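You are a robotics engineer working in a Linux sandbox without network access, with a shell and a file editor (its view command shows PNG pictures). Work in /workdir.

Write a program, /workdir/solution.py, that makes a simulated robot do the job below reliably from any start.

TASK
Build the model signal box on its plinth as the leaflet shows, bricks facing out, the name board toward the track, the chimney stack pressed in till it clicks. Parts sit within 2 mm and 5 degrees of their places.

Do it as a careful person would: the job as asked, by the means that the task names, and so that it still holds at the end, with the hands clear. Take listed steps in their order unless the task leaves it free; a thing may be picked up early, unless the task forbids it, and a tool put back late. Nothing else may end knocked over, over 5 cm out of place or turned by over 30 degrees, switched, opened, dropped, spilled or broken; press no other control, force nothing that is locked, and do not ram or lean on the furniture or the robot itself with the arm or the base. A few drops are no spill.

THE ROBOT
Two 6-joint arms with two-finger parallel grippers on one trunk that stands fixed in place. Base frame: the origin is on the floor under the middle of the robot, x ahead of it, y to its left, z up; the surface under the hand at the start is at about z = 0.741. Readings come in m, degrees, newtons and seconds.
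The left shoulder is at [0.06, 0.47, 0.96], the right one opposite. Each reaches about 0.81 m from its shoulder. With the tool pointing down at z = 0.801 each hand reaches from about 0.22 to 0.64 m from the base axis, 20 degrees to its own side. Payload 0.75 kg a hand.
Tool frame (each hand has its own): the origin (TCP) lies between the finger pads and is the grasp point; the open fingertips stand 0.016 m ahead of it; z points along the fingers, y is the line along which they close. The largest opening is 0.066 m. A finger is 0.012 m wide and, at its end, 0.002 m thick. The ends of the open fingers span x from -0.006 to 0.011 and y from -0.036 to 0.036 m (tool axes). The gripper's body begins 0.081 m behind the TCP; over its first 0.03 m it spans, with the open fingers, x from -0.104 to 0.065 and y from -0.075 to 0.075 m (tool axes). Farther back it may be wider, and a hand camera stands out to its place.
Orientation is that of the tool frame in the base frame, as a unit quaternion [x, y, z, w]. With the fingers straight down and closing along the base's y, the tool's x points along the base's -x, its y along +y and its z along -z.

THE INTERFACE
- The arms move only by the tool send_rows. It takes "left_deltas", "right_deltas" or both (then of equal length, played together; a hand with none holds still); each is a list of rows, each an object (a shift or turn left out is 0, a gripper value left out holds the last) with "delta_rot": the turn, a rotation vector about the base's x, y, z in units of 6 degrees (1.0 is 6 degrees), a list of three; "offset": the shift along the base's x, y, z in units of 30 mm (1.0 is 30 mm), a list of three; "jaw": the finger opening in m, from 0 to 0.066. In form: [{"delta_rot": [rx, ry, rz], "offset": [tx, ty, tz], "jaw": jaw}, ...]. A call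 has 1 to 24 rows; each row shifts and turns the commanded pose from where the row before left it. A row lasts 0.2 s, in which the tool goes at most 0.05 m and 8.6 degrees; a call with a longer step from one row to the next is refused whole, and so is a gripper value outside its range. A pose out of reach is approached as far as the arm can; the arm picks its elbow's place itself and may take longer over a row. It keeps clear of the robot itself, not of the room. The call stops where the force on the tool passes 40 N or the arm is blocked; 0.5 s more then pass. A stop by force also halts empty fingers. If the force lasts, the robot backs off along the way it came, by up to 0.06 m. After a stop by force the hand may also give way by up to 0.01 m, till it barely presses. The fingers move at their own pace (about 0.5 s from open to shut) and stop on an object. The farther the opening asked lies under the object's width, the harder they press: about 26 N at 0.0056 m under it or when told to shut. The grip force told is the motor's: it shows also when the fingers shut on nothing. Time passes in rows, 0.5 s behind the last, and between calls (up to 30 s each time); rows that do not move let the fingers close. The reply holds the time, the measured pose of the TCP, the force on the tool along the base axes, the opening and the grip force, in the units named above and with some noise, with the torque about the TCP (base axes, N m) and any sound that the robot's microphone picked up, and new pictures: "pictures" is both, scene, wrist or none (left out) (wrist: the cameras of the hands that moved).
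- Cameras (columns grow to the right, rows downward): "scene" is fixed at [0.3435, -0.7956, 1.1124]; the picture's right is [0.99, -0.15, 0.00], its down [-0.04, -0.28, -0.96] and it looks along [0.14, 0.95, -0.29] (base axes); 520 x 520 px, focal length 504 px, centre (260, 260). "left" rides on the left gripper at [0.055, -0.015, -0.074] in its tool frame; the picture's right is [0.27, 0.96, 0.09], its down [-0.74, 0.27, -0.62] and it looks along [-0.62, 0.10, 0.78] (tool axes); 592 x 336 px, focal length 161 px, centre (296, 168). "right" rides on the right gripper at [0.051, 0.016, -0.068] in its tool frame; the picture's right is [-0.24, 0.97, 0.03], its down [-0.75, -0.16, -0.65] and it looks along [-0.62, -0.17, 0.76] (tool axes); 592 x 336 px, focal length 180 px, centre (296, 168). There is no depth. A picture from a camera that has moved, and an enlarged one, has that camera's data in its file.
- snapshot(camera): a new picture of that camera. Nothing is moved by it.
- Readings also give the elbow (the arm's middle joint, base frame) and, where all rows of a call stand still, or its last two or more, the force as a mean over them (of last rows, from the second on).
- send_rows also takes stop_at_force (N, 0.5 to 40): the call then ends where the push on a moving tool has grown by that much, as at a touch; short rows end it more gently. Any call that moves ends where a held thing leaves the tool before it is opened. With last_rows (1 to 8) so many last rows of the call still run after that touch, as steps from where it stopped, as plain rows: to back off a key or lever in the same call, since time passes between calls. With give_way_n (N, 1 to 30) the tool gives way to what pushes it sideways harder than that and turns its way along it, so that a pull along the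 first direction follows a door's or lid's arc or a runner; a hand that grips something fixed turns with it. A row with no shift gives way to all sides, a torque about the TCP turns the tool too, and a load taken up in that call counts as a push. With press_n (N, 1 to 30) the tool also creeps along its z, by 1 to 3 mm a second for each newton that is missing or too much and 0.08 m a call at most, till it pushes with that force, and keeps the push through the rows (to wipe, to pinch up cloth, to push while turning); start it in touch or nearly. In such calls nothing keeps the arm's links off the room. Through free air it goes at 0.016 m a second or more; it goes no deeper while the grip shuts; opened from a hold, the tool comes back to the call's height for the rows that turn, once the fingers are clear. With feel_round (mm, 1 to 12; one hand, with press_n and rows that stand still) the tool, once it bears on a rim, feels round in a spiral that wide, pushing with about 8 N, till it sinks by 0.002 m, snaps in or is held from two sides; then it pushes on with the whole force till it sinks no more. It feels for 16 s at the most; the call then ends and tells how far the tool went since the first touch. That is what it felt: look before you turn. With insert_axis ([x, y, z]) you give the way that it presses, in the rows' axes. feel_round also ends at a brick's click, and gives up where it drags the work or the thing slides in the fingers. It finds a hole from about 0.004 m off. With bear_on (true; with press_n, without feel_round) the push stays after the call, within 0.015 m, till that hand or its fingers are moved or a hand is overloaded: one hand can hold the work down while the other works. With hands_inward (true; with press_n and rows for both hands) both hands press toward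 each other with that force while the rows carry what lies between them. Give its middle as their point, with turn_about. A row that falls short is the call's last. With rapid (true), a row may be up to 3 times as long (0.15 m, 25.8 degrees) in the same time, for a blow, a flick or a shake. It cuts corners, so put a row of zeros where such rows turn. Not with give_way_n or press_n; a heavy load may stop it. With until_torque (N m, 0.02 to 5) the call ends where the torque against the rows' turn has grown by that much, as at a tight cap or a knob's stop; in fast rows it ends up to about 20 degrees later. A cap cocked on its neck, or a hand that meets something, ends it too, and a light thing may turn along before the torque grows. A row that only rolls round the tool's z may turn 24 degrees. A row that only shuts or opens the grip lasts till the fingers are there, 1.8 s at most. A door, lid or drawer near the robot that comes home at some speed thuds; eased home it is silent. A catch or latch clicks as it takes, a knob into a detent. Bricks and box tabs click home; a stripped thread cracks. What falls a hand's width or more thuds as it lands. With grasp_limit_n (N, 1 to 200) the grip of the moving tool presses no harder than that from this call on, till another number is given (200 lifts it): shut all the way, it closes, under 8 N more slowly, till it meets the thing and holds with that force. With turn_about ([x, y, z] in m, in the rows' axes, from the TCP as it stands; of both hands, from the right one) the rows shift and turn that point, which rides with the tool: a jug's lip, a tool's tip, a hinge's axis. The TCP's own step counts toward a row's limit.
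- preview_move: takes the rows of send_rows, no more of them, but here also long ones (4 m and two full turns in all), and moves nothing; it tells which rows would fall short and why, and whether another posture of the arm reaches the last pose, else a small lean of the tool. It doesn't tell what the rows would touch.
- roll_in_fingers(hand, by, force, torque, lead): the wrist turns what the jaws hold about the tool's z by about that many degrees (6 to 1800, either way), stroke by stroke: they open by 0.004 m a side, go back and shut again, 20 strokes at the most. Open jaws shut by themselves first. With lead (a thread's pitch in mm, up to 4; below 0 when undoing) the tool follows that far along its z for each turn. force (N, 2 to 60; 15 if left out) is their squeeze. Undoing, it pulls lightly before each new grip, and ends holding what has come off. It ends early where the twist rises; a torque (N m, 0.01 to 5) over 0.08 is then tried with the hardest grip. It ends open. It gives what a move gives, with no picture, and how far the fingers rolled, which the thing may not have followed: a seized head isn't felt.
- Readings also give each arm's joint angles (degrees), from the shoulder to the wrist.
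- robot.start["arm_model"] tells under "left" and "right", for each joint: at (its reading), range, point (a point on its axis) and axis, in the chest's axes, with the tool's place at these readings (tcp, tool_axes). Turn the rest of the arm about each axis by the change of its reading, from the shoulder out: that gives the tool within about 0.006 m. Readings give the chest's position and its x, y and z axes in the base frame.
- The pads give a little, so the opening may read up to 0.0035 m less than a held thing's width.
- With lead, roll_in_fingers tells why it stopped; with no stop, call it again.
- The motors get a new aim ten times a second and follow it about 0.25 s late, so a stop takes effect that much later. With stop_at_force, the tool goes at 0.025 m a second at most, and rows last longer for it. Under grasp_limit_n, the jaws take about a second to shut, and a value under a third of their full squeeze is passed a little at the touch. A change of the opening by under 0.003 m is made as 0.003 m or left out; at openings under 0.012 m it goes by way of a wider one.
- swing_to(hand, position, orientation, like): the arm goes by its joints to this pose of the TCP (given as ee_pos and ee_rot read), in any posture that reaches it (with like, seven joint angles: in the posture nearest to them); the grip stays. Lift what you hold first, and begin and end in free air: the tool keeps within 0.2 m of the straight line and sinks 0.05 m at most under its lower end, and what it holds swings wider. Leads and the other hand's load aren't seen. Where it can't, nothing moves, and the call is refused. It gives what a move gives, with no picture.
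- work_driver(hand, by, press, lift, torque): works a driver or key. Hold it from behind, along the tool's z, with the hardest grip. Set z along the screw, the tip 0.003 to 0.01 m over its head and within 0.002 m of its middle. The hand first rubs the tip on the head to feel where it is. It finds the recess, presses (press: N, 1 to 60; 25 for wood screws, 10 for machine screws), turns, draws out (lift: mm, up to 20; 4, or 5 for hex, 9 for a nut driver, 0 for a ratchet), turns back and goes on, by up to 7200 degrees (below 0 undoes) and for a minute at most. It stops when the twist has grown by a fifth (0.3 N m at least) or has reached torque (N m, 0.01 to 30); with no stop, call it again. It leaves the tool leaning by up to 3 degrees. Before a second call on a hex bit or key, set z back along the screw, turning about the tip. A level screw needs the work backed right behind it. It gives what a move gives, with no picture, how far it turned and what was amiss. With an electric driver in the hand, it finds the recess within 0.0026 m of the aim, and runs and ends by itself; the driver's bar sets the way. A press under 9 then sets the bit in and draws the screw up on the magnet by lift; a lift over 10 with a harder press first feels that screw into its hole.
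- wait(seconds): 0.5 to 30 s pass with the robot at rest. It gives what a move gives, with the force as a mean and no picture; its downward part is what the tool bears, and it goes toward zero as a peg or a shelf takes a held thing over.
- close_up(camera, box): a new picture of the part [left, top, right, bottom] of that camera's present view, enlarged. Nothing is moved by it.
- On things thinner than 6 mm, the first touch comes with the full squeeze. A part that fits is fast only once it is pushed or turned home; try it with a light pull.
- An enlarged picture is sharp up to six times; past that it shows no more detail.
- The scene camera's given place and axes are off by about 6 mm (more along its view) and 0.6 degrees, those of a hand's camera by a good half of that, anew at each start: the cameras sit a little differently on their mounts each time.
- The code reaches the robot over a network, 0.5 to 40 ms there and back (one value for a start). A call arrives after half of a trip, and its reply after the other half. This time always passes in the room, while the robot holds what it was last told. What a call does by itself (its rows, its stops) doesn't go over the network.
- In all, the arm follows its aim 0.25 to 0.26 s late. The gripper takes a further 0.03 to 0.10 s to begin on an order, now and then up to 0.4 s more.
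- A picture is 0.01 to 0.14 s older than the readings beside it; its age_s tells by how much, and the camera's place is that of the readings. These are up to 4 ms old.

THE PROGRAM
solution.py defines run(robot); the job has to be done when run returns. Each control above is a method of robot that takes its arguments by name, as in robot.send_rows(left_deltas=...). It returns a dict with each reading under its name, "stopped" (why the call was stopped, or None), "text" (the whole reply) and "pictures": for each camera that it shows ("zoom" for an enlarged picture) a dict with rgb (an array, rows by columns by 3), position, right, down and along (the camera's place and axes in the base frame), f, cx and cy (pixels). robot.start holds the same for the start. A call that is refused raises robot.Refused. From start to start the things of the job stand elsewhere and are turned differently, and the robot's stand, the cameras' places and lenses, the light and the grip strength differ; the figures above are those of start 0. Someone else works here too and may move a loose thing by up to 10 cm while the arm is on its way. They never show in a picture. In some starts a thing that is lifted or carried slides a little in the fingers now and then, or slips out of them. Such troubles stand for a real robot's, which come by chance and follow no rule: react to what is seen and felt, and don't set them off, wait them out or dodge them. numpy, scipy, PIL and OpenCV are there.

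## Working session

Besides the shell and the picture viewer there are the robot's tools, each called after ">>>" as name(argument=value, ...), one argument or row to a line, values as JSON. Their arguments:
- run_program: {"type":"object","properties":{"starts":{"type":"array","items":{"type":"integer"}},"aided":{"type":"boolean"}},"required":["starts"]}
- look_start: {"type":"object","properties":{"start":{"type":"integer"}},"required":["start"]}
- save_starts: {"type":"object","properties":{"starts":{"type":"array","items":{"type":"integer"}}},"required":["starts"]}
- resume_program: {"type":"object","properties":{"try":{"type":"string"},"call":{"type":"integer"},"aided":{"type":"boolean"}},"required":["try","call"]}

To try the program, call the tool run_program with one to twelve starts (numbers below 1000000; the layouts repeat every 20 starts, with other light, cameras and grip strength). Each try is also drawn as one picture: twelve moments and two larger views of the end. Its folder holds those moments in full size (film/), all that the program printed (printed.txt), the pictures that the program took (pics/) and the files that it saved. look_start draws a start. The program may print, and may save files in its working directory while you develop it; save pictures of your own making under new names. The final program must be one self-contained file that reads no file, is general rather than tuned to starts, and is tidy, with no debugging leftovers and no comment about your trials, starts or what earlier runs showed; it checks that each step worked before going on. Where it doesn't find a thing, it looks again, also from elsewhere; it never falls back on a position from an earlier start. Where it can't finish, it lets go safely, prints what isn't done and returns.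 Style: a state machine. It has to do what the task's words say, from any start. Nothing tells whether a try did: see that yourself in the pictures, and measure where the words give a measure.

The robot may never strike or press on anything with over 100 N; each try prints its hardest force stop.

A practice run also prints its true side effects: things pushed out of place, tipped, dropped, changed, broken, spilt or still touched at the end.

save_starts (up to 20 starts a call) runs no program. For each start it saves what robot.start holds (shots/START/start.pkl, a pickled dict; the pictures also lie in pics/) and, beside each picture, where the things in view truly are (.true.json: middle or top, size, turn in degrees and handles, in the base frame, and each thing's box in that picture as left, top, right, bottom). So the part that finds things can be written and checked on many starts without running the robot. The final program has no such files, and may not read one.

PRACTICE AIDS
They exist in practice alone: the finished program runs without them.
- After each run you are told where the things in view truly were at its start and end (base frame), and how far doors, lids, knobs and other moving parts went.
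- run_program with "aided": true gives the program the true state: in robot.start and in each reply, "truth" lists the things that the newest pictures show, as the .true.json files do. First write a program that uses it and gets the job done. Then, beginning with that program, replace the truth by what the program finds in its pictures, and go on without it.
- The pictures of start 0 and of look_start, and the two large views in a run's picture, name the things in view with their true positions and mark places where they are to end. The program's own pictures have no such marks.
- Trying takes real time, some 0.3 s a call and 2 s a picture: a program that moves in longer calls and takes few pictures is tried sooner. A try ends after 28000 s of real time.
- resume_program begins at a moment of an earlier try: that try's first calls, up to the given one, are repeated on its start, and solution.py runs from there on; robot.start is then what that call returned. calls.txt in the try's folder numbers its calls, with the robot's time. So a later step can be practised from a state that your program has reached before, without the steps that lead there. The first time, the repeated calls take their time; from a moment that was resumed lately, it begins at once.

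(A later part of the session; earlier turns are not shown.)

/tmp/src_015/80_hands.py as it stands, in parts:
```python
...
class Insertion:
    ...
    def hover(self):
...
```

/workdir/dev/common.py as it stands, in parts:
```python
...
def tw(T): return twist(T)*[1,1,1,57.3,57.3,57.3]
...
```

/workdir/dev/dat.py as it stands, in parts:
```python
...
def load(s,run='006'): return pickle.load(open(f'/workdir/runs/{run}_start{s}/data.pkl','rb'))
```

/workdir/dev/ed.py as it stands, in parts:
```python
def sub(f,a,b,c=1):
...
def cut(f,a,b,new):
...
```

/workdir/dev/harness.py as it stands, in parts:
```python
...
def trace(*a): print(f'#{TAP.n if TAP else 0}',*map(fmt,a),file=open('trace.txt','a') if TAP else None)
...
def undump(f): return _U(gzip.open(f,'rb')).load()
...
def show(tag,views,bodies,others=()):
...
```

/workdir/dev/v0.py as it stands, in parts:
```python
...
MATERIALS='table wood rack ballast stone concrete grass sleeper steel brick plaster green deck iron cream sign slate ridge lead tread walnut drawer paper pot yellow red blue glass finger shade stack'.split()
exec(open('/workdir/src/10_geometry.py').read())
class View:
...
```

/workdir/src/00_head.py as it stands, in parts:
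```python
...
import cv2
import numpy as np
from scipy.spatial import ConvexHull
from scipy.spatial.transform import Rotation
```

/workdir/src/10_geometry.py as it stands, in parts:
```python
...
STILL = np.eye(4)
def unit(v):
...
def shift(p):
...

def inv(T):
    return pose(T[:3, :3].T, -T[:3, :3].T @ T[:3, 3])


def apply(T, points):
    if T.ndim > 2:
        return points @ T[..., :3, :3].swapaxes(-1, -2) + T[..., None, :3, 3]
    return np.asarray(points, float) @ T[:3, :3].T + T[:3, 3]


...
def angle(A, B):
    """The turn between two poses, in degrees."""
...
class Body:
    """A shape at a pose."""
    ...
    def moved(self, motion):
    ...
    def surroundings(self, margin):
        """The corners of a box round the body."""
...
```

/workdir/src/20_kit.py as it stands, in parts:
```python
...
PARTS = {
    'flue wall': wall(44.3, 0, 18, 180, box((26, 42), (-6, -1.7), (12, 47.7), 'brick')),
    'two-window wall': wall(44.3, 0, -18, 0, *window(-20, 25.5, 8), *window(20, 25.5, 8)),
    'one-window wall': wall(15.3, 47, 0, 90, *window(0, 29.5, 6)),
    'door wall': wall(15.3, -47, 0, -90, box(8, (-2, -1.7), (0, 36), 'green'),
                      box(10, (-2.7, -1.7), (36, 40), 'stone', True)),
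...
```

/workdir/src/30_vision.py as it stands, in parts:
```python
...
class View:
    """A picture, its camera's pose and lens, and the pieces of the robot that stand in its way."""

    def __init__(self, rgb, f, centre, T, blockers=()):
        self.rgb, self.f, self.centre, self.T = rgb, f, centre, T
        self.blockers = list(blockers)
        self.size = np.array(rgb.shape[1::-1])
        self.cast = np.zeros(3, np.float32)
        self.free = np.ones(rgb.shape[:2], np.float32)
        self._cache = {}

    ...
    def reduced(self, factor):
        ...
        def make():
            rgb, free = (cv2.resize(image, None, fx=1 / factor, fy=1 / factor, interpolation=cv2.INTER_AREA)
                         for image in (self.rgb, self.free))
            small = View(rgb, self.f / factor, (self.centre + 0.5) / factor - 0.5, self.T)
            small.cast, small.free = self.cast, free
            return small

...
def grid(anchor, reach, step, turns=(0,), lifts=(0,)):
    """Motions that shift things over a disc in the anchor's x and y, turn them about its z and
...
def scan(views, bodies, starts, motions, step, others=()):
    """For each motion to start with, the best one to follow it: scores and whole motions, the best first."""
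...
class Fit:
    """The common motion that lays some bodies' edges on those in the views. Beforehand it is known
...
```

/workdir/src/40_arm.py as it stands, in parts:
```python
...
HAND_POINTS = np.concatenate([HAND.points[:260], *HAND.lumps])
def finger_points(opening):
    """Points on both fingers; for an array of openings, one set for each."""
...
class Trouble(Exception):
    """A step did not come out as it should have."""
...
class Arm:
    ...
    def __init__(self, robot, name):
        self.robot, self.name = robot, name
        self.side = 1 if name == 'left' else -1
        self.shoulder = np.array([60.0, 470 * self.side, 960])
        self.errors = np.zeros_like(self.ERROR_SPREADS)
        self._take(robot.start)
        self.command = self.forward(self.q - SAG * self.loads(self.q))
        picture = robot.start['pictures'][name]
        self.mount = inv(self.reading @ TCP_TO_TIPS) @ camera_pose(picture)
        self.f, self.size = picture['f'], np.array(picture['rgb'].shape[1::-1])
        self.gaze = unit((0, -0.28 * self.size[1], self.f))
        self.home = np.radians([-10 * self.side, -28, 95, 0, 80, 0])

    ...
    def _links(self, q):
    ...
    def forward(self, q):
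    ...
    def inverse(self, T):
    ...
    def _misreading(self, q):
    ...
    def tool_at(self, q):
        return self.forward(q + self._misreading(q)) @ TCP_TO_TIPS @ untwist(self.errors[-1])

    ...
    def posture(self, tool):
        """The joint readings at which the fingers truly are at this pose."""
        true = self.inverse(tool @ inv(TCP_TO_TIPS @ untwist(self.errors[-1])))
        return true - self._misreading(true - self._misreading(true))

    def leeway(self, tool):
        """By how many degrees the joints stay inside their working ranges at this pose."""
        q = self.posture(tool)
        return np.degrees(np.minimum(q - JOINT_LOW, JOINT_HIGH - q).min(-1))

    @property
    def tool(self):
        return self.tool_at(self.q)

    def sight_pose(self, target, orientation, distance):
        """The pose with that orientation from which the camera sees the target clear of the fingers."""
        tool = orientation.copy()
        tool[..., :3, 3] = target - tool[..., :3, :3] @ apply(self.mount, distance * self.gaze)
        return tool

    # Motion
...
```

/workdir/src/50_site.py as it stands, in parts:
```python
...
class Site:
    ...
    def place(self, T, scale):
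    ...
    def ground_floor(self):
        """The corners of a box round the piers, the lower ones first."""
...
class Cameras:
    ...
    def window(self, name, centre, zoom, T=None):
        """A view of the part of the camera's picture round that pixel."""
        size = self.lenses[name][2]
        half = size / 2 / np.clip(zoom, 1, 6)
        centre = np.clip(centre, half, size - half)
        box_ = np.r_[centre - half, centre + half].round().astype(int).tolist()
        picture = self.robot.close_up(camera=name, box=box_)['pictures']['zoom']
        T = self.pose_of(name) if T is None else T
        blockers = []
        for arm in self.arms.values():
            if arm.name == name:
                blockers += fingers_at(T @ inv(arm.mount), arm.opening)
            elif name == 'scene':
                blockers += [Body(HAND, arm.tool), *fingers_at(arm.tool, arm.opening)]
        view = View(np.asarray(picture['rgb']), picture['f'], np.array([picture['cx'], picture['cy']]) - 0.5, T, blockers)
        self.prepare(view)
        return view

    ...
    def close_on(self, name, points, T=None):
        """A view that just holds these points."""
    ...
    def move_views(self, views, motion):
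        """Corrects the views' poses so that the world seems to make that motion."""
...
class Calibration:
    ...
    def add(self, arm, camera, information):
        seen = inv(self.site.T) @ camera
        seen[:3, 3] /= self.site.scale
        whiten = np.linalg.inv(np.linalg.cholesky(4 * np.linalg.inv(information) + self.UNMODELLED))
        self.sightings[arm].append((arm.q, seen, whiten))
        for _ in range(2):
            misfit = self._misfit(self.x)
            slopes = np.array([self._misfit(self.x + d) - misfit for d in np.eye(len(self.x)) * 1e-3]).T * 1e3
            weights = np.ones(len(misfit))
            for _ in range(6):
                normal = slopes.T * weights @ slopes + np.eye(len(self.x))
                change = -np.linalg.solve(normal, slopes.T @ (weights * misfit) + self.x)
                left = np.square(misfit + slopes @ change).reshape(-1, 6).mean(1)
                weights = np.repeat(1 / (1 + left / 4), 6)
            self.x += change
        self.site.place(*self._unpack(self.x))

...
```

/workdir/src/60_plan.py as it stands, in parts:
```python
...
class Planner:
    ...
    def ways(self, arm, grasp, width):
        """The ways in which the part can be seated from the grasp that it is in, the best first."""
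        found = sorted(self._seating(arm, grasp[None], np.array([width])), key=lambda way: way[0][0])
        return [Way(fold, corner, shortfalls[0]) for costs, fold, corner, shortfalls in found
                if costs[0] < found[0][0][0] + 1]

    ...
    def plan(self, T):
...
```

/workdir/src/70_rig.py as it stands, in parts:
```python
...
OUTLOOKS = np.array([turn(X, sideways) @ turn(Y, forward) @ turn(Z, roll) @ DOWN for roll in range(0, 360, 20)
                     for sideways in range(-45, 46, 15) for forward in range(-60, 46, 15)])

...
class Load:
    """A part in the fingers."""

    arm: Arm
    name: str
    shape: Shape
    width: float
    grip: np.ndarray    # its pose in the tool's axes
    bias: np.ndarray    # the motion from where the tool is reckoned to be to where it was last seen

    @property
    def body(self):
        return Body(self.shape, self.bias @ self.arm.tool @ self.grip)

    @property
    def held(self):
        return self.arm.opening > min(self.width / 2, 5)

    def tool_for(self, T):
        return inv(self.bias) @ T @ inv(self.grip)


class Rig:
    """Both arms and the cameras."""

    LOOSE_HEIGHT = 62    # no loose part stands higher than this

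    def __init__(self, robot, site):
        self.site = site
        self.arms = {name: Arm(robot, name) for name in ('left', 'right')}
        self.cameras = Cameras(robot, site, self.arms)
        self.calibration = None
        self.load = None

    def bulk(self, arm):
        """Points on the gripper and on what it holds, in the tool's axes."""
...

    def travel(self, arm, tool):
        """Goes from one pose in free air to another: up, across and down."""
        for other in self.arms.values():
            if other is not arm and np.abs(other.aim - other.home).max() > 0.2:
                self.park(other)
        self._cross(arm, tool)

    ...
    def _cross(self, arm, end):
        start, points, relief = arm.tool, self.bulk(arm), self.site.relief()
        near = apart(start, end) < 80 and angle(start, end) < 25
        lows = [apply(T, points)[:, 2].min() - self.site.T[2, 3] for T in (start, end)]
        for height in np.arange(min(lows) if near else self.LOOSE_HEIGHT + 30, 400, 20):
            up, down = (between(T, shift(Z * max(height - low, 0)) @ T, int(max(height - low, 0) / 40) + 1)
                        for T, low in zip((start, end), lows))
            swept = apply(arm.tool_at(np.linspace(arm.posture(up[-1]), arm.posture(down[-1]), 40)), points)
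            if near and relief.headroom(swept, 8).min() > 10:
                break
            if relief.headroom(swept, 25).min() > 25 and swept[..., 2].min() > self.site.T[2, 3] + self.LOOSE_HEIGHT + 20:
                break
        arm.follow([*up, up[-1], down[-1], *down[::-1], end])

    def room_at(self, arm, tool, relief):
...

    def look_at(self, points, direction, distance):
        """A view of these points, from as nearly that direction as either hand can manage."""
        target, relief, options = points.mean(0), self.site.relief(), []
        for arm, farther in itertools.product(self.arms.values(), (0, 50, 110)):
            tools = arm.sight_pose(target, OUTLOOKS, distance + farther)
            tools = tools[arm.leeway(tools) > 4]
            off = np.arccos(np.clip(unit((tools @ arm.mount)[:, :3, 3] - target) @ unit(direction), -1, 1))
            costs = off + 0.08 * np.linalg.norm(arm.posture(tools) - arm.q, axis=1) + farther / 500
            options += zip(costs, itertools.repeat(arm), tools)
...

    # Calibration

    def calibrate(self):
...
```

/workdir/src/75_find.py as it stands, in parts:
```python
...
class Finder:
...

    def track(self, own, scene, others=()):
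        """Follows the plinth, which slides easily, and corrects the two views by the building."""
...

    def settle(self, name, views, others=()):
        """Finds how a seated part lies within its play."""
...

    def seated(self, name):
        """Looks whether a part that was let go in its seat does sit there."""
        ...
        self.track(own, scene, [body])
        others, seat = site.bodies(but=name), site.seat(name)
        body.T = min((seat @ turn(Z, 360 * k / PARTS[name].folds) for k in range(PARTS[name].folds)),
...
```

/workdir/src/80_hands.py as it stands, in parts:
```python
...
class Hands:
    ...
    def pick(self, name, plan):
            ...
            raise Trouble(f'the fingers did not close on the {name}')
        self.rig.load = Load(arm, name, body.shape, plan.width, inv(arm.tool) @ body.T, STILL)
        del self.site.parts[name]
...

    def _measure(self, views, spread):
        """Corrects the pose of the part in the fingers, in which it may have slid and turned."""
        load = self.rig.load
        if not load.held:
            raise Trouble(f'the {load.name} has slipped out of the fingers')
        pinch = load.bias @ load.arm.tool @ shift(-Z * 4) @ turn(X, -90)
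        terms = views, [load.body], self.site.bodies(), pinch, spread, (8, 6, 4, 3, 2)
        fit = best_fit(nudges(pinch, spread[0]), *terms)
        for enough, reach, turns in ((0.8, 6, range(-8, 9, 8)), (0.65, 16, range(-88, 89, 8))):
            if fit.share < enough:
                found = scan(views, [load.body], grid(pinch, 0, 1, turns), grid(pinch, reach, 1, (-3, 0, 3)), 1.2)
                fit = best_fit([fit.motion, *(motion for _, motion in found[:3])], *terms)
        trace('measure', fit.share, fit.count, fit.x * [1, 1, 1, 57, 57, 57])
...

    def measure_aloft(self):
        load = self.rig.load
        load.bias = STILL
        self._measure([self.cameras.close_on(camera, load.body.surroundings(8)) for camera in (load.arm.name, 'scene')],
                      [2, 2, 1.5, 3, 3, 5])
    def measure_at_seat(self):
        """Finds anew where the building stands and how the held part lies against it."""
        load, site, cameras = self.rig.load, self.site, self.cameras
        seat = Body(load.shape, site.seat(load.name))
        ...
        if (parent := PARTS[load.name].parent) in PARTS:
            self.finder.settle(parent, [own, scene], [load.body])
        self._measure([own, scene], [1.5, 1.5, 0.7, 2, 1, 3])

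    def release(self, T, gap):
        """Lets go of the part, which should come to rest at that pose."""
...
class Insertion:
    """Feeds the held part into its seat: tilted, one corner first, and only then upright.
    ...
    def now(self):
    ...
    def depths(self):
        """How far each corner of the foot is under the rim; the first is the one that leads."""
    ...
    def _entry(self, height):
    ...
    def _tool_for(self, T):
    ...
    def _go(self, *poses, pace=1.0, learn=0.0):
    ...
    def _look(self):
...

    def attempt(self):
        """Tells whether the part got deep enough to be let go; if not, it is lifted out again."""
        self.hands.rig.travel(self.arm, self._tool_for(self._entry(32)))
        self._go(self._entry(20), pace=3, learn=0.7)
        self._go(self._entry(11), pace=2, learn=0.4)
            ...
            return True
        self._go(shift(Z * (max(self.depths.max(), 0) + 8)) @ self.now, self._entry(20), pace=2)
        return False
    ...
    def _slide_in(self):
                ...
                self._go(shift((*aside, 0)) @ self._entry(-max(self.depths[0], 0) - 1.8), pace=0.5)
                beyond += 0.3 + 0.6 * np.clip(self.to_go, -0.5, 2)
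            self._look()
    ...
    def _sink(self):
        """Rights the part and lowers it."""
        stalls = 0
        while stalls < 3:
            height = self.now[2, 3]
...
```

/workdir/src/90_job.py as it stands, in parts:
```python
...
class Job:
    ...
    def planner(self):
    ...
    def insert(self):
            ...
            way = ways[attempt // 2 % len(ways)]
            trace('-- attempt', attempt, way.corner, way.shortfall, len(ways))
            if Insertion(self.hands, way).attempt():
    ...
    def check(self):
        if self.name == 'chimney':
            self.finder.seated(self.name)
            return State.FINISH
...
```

View /tmp/a.png

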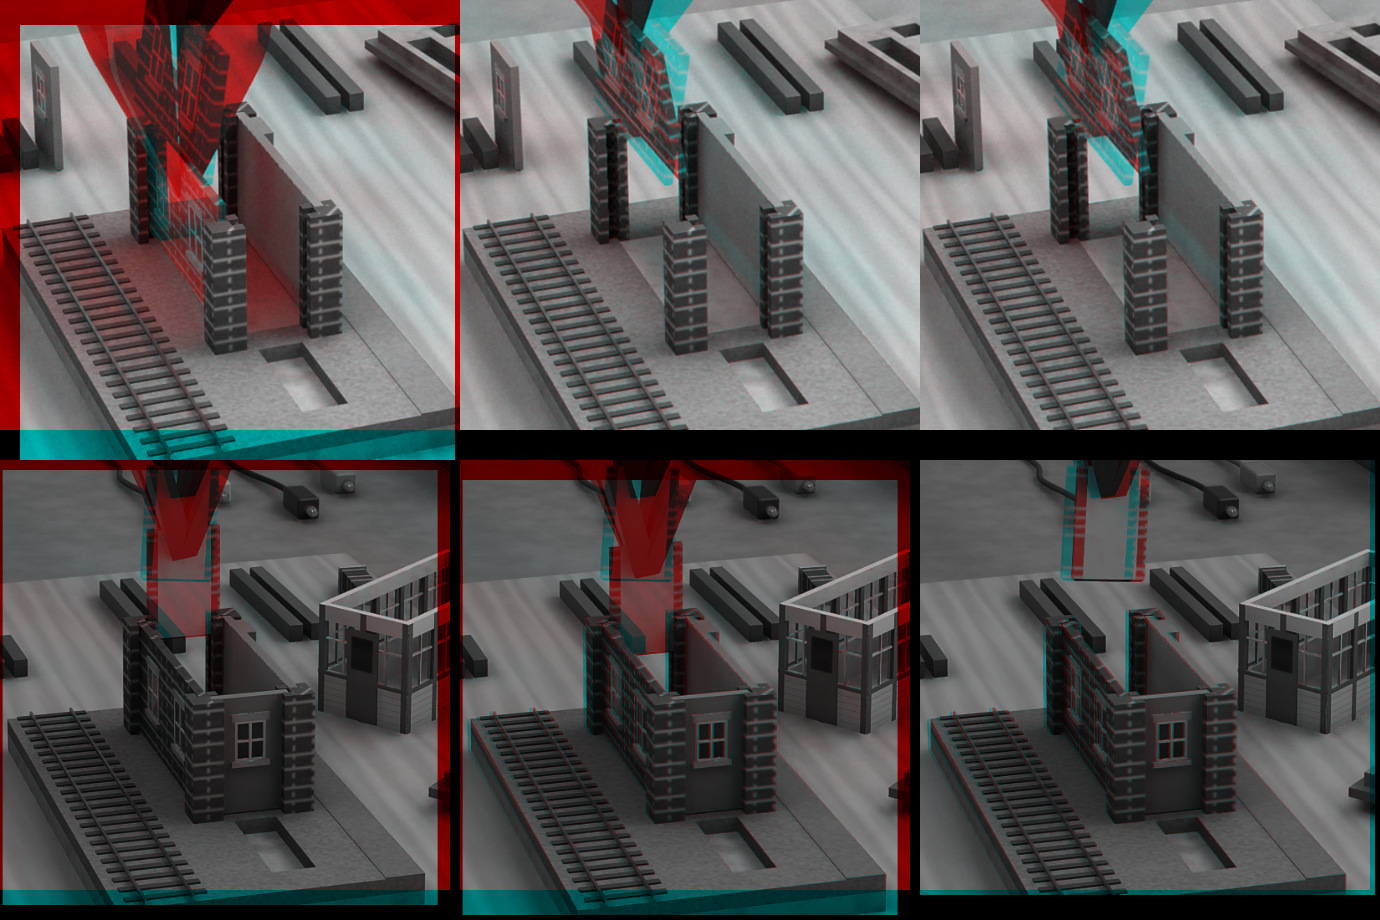

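```bash
cd /workdir/dev && python - <<'E'
from ed import *
cut('src/10_geometry.py','def inv(T):','def apply(','')
sub('src/00_head.py','import numpy as np\n','import numpy as np\nfrom numpy.linalg import inv\n')
sub('src/00_head.py','from scipy.spatial.transform','from scipy.spatial.distance import cdist\nfrom scipy.spatial.transform')
for f in('30_vision','50_site'): sub(f'src/{f}.py','np.linalg.inv(','inv(',9)
# bias lives in the arm
sub('src/40_arm.py',"""last, a shift and turn of the fingers.\"\"\"""","""last, a shift and turn of the fingers.
    `bias` is what pictures add to that for the place where the hand now is.\"\"\"""")
sub('src/40_arm.py',"        self.errors = np.zeros_like(self.ERROR_SPREADS)\n","        self.errors, self.bias = np.zeros_like(self.ERROR_SPREADS), STILL\n")
sub('src/40_arm.py',"return self.forward(q + self._misreading(q))","return self.bias @ self.forward(q + self._misreading(q))")
sub('src/40_arm.py',"true = self.inverse(tool @ inv(","true = self.inverse(inv(self.bias) @ tool @ inv(")
sub('src/40_arm.py','''    def sight_pose(''','''    def beads(self, q):
        """The centres and radii of balls that cover the arm."""
        _, elbow, _, wrist, _ = self._links(q)
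        links = np.r_[np.linspace(self.shoulder, elbow, 8), np.linspace(elbow, wrist, 8)]
        hand = apply(self.tool_at(q), np.r_[HAND_POINTS[::3], finger_points(self.opening)[::5]])
        return np.r_[links, hand], np.repeat([55, 12], [len(links), len(hand)])

    def clearance(self, other, postures):
        """How near the arm comes to the other one in these postures."""
        theirs, their_radii = other.beads(other.q)
        return min((cdist(own, theirs) - radii[:, None] - their_radii).min() for own, radii in map(self.beads, postures))

    def sight_pose(''')
sub('src/30_vision.py',"def __init__(self, rgb, f, centre, T, blockers=()):\n        self.rgb, self.f, self.centre, self.T = rgb, f, centre, T","def __init__(self, camera, rgb, f, centre, T, blockers=()):\n        self.camera, self.rgb, self.f, self.centre, self.T = camera, rgb, f, centre, T")
sub('src/30_vision.py',"small = View(rgb,","small = View(self.camera, rgb,")
sub('src/50_site.py',"view = View(np.asarray(picture['rgb']), picture['f'], np.array([picture['cx'], picture['cy']]) - 0.5, T, blockers)","centre = np.array([picture['cx'], picture['cy']]) - 0.5\n        view = View(name, np.asarray(picture['rgb']), picture['f'], centre, T, blockers)")
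cut('src/70_rig.py',"    bias: np.ndarray","\n    @property\n    def body","")
sub('src/70_rig.py',"self.bias @ self.arm.tool","self.arm.tool")
sub('src/70_rig.py',"inv(self.bias) @ T @ inv","T @ inv")
sub('src/70_rig.py',"        self.load = None\n","        self.load = None\n        self.watcher = None\n")
cut('src/70_rig.py',"    def travel(","        start, points, relief = arm.tool",'''    def other(self, arm):
        return self.arms['left' if arm.name == 'right' else 'right']

    def travel(self, arm, tool):
        """Goes from one pose in free air to another, with the other arm out of the way."""
        if self.watcher:
            self.park(self.watcher)
            self.watcher = None
        self.park(self.other(arm))
        self._cross(arm, tool)

    def park(self, arm):
        if np.abs(arm.q - arm.home).max() > 0.15:
            self._cross(arm, arm.tool_at(arm.home))

    def _cross(self, arm, end):
        """Goes up, across and down."""
        arm.bias = STILL
''')
cut('src/70_rig.py',"    def look_at(","    # Calibration",'''    def _vantages(self, arms, target, direction, distance):
        """Arms and poses from which the target can be seen from about that direction, the best first."""
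        relief, options = self.site.relief(), []
        for arm, farther in itertools.product(arms, (0, 50, 110)):
            tools = arm.sight_pose(target, OUTLOOKS, distance + farther)
            tools = tools[arm.leeway(tools) > 4]
            off = np.arccos(np.clip(unit((tools @ arm.mount)[:, :3, 3] - target) @ unit(direction), -1, 1))
            costs = off + 0.08 * np.linalg.norm(arm.posture(tools) - arm.q, axis=1) + farther / 500
            options += zip(costs, itertools.repeat(arm), tools)
        for _, arm, tool in sorted(options, key=lambda option: option[0]):
            bulk = apply(tool, self.bulk(arm))
            if bulk[:, 2].min() > self.site.T[2, 3] + self.LOOSE_HEIGHT + 20 and bulk[:, 0].min() > self.NEAREST \\
                    and self.room_at(arm, tool, relief):
                yield arm, tool

    def look_at(self, points, direction, distance):
        """A view of these points from one of the hands."""
        for arm, tool in self._vantages(self.arms.values(), points.mean(0), direction, distance):
            self.travel(arm, tool)
            return self.cameras.close_on(arm.name, points)
        raise Trouble('no hand can get a look there')

    def post_watcher(self, worker, target):
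        """Has the idle hand look at the work from the side, across the scene camera's line of sight."""
        across = unit(np.cross(Z, self.cameras.scene_pose[:3, 3] - target))
        direction = unit(-across * np.sign(across[0]) - self.site.T[:3, 1]) + 0.6 * Z
        for arm, tool in self._vantages([self.other(worker)], target, direction, 260):
            if arm.clearance(worker, np.linspace(arm.q, arm.posture(tool), 10)) > 55:
                self.watcher = arm
                trace('watcher', np.degrees(arm.posture(tool)), apply(inv(self.site.T), (tool @ arm.mount)[:3, 3]))
                return self._cross(arm, tool)

''')
sub('src/70_rig.py',"higher than this\n","higher than this\n    NEAREST = 110        # the hands stay this far ahead of the robot's middle\n")
sub('src/70_rig.py',"for forward in range(-60, 46, 15)","for forward in range(-75, 46, 15)")
cut('src/75_find.py',"    def track(","    def settle(",'''    def views_at_seat(self, worker, points):
        """Views of these points, which lie at the building, from all the cameras that are in place."""
        wider = np.r_[points, self.site.ground_floor]
        others = ['scene', self.rig.watcher.name] if self.rig.watcher else ['scene']
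        return [self.cameras.close_on(worker.name, points), *(self.cameras.close_on(name, wider) for name in others)]

    def track(self, views, others=()):
        """Follows the plinth, which slides easily, and corrects the views and the arms by the building."""
        site, anchor = self.site, self.site.seat('floor')

        def settled(start):
            slide = Fit(views, site.building, others, anchor, [10, 10, 0.01, 0.01, 0.01, 6], (8, 5, 3), start).motion
            building = [body.moved(slide) for body in site.building]
            fits = [Fit([view], building, others, view.T,
                        np.repeat((0.3, 0.03) if view.camera == 'scene' else (0.6, 0.15), 3), (8, 5, 3, 2))
                    for view in views]
            return sum(fit.share * fit.count for fit in fits) / (sum(fit.count for fit in fits) + 1), slide, fits

        best = settled(STILL)
        for enough, reach, step, turns in ((0.74, 8, 1, (0,)), (0.66, 110, 3, range(-36, 37, 12))):
            if best[0] < enough:
                trace('   searching', best[0], reach)
                found = scan(views, site.landmarks, grid(anchor, 0, 1, turns),
                             grid(anchor, reach, step, np.arange(-6, 6.1, step)), step, [*site.building, *others])
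                best = max(best, settled(found[0][1]), key=lambda result: result[0])
        share, slide, fits = best
        trace('slid', share, tw(inv(anchor) @ slide @ anchor)[[0, 1, 5]], *(x for f in fits for x in (f.share, apply(f.motion, anchor[:3, 3]) - anchor[:3, 3])))
        if share < 0.55:
            show('lost', views, site.building)
            raise Trouble('the plinth is not to be seen clearly')
        for body in site.building:
            body.T = slide @ body.T
        for view, fit in zip(views, fits):
            if fit.share > 0.55:
                self.cameras.move_views([view], fit.motion)
                if arm := self.rig.arms.get(view.camera):
                    arm.bias = inv(fit.motion) @ arm.bias

''')
cut('src/75_find.py',"    def seated(","        others, seat = site.bodies",'''    def seated(self, name, worker):
        """Looks whether a part that was let go in its seat does sit there."""
        site, body = self.site, self.site.parts[name]
        views = self.views_at_seat(worker, np.r_[body.surroundings(12), site.ground_floor[4:]])
        self.track(views, [body])
''')
sub('src/75_find.py',"[own, scene]","views",9)
sub('src/80_hands.py',", inv(arm.tool) @ body.T, STILL)",", inv(arm.tool) @ body.T)")
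sub('src/80_hands.py',"load.bias @ load.arm.tool","load.arm.tool",9)
sub('src/80_hands.py',"        load.bias = STILL\n","")
cut('src/80_hands.py',"        load, site, cameras = self.rig.load","    def release(",'''        load = self.rig.load
        seat = Body(load.shape, self.site.seat(load.name))
        points = np.r_[load.body.surroundings(4), seat.surroundings(25 - seat.shape.radius / 3)]
        views = self.finder.views_at_seat(load.arm, points)
        self.finder.track(views, [load.body])
        if (parent := PARTS[load.name].parent) in PARTS:
            self.finder.settle(parent, views, [load.body])
        self._measure(views, [1.5, 1.5, 0.7, 2, 1, 3])

''')
sub('src/80_hands.py','''    def attempt(self):''','''    def hover(self):
        self.hands.rig.travel(self.arm, self._tool_for(self._entry(32)))
        self.hands.rig.post_watcher(self.arm, apply(self.site.seat(self.name), Z * self.rim))

    def attempt(self):''')
sub('src/80_hands.py','''        self.hands.rig.travel(self.arm, self._tool_for(self._entry(32)))
        self._go(self._entry(20), pace=3, learn=0.7)''','''        self._go(self._entry(18), pace=3, learn=0.7)''')
sub('src/80_hands.py',"self._entry(20), pace=2)","self._entry(26), pace=2)")
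sub('src/80_hands.py',"beyond += 0.3 + 0.6 * np.clip(self.to_go, -0.5, 2)","beyond += 0.3 + 0.5 * np.clip(self.to_go, -0.4, 1)")
cut('src/80_hands.py',"        stalls = 0\n",None,'''        shortfall = self.way.shortfall
        for _ in range(5):
            upright = angle(self.now, STILL) < 2
            while True:
                goal = max(self.now[2, 3] - (12 if upright else 5), shortfall - 0.5)
                self._go(shift(Z * goal), pace=1.5)
                if not upright or goal < shortfall or self.now[2, 3] > goal + 3:
                    break
            self._look()
            if self.now[2, 3] < min(shortfall + 3, self.rim - 2) and angle(self.now, STILL) < 4:
                return True
            if self.depths.min() < 0:
                break
        return False
''')
cut('src/90_job.py',"        load = self.rig.load\n        for attempt","            trace('-- attempt'",'''        load = self.rig.load
        ways = self.planner().ways(load.arm, inv(load.grip), load.width)
        if not ways:
            raise Trouble(f'the {self.name} can not be seated as it is held')
        Insertion(self.hands, ways[0]).hover()
        for attempt in range(8):
            way = ways[attempt // 2 % len(ways)]
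''')
sub('src/90_job.py',"seated(self.name)","seated(self.name, self.plan.arm)",9)
sub('src/60_plan.py',"if costs[0] < found[0][0][0] + 1]","if costs[0] < found[0][0][0] + 1 and fold is found[0][1]]")
E
cd /workdir && ./build.sh e4 && cd dev && export OMP_NUM_THREADS=1 && cat > t17.py <<'E'
from lib import *
import lib
for d in('016_start19','016_start13'):
  for f in sorted(glob.glob(f'/workdir/runs/{d}/k*INSERT*'))[:4]:
    job,_=undump(f);rig=job.rig;rig.watcher=None
    for a in rig.arms.values(): a.bias=STILL;a.follow=lambda tools,*k,a=a,**kw:setattr(a,'q',a.posture(tools[-1]))
    l=rig.load;w=job.planner().ways(l.arm,inv(l.grip),l.width);t=time.time();Insertion(job.hands,w[0]).hover();print(job.name,time.time()-t,rig.watcher.clearance(l.arm,[rig.watcher.q]))
E
python t17.py
```

```text
#0 watcher [77.21 4.30 90.98 -29.60 64.64 90.72] [47.49 -210.67 331.31]
flue wall 0.8767790794372559 76.88136107732592
#0 watcher [40.48 -21.78 131.71 39.45 32.44 41.59] [197.79 -157.07 315.15]
two-window wall 1.3219685554504395 61.26934042735438
#0 watcher [41.10 -21.53 131.48 39.00 32.05 42.39] [195.07 -157.71 315.30]
two-window wall 1.1419570446014404 63.017622910656755
#0 watcher [40.84 -21.60 131.53 39.18 32.22 42.06] [196.08 -157.26 315.32]
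two-window wall 1.144122838973999 64.40730673363187
#0 watcher [72.44 2.09 102.43 -34.53 41.75 69.91] [95.08 -212.85 313.41]
flue wall 0.9305727481842041 72.60281647572972
#0 watcher [70.56 -12.03 131.62 -61.08 16.97 124.38] [148.46 -243.73 284.18]
two-window wall 1.0824315547943115 77.71792421463276
#0 watcher [71.58 -7.29 113.18 -34.69 40.17 69.82] [143.83 -230.13 313.90]
one-window wall 1.0223867893218994 58.884926667918634
#0 watcher [78.80 22.75 113.16 -105.54 35.69 -143.24] [14.64 -186.68 205.87]
door wall 0.7031877040863037 78.51437245451899
```

```bash
cd /workdir && ls && ls src dev && wc -l src/*.py dev/*.py
```

```text
__pycache__
build.sh
dev
mont.py
pics
runs
shots
solution.py
src
start0
tab.py
dev:
base0.py
brief.py
cal.pkl
collect1.py
collect2.py
common.py
dat.py
e1.py
e2.py
e3.py
e4.py
ed.py
f10.py
f2.py
f3.py
f4.py
f5.py
f6.py
f7.py
f8.py
f9.py
fric.py
grip.py
harness.py
lib.py
pic.py
plot.py
t1.py
t10.py
t11.py
t12.py
t13.py
t14.py
t15.py
t16.py
t17.py
t2.py
t3.py
t4.py
t5.py
t6.py
t7.py
t8.py
t9.py
truth.py
v0.py

src:
00_head.py
10_geometry.py
20_kit.py
30_vision.py
40_arm.py
50_site.py
60_plan.py
70_rig.py
75_find.py
80_hands.py
90_job.py
    21 src/00_head.py
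   252 src/10_geometry.py
   192 src/20_kit.py
   287 src/30_vision.py
   232 src/40_arm.py
   203 src/50_site.py
   213 src/60_plan.py
   192 src/70_rig.py
    97 src/75_find.py
   208 src/80_hands.py
   117 src/90_job.py
    55 dev/base0.py
     9 dev/brief.py
    43 dev/collect1.py
    33 dev/collect2.py
    17 dev/common.py
     4 dev/dat.py
    27 dev/e1.py
    34 dev/e2.py
    22 dev/e3.py
    32 dev/e4.py
     4 dev/ed.py
     5 dev/f10.py
    17 dev/f2.py
     4 dev/f3.py
    24 dev/f4.py
     7 dev/f5.py
    14 dev/f6.py
    21 dev/f7.py
     9 dev/f8.py
    11 dev/f9.py
    15 dev/fric.py
    14 dev/grip.py
    61 dev/harness.py
     6 dev/lib.py
     7 dev/pic.py
    14 dev/plot.py
    12 dev/t1.py
    20 dev/t10.py
    21 dev/t11.py
     3 dev/t12.py
    12 dev/t13.py
     4 dev/t14.py
     6 dev/t15.py
    11 dev/t16.py
     7 dev/t17.py
    30 dev/t2.py
    60 dev/t3.py
    13 dev/t4.py
    41 dev/t5.py
    11 dev/t6.py
    62 dev/t7.py
    27 dev/t8.py
    41 dev/t9.py
    17 dev/truth.py
    91 dev/v0.py
  3012 total
```

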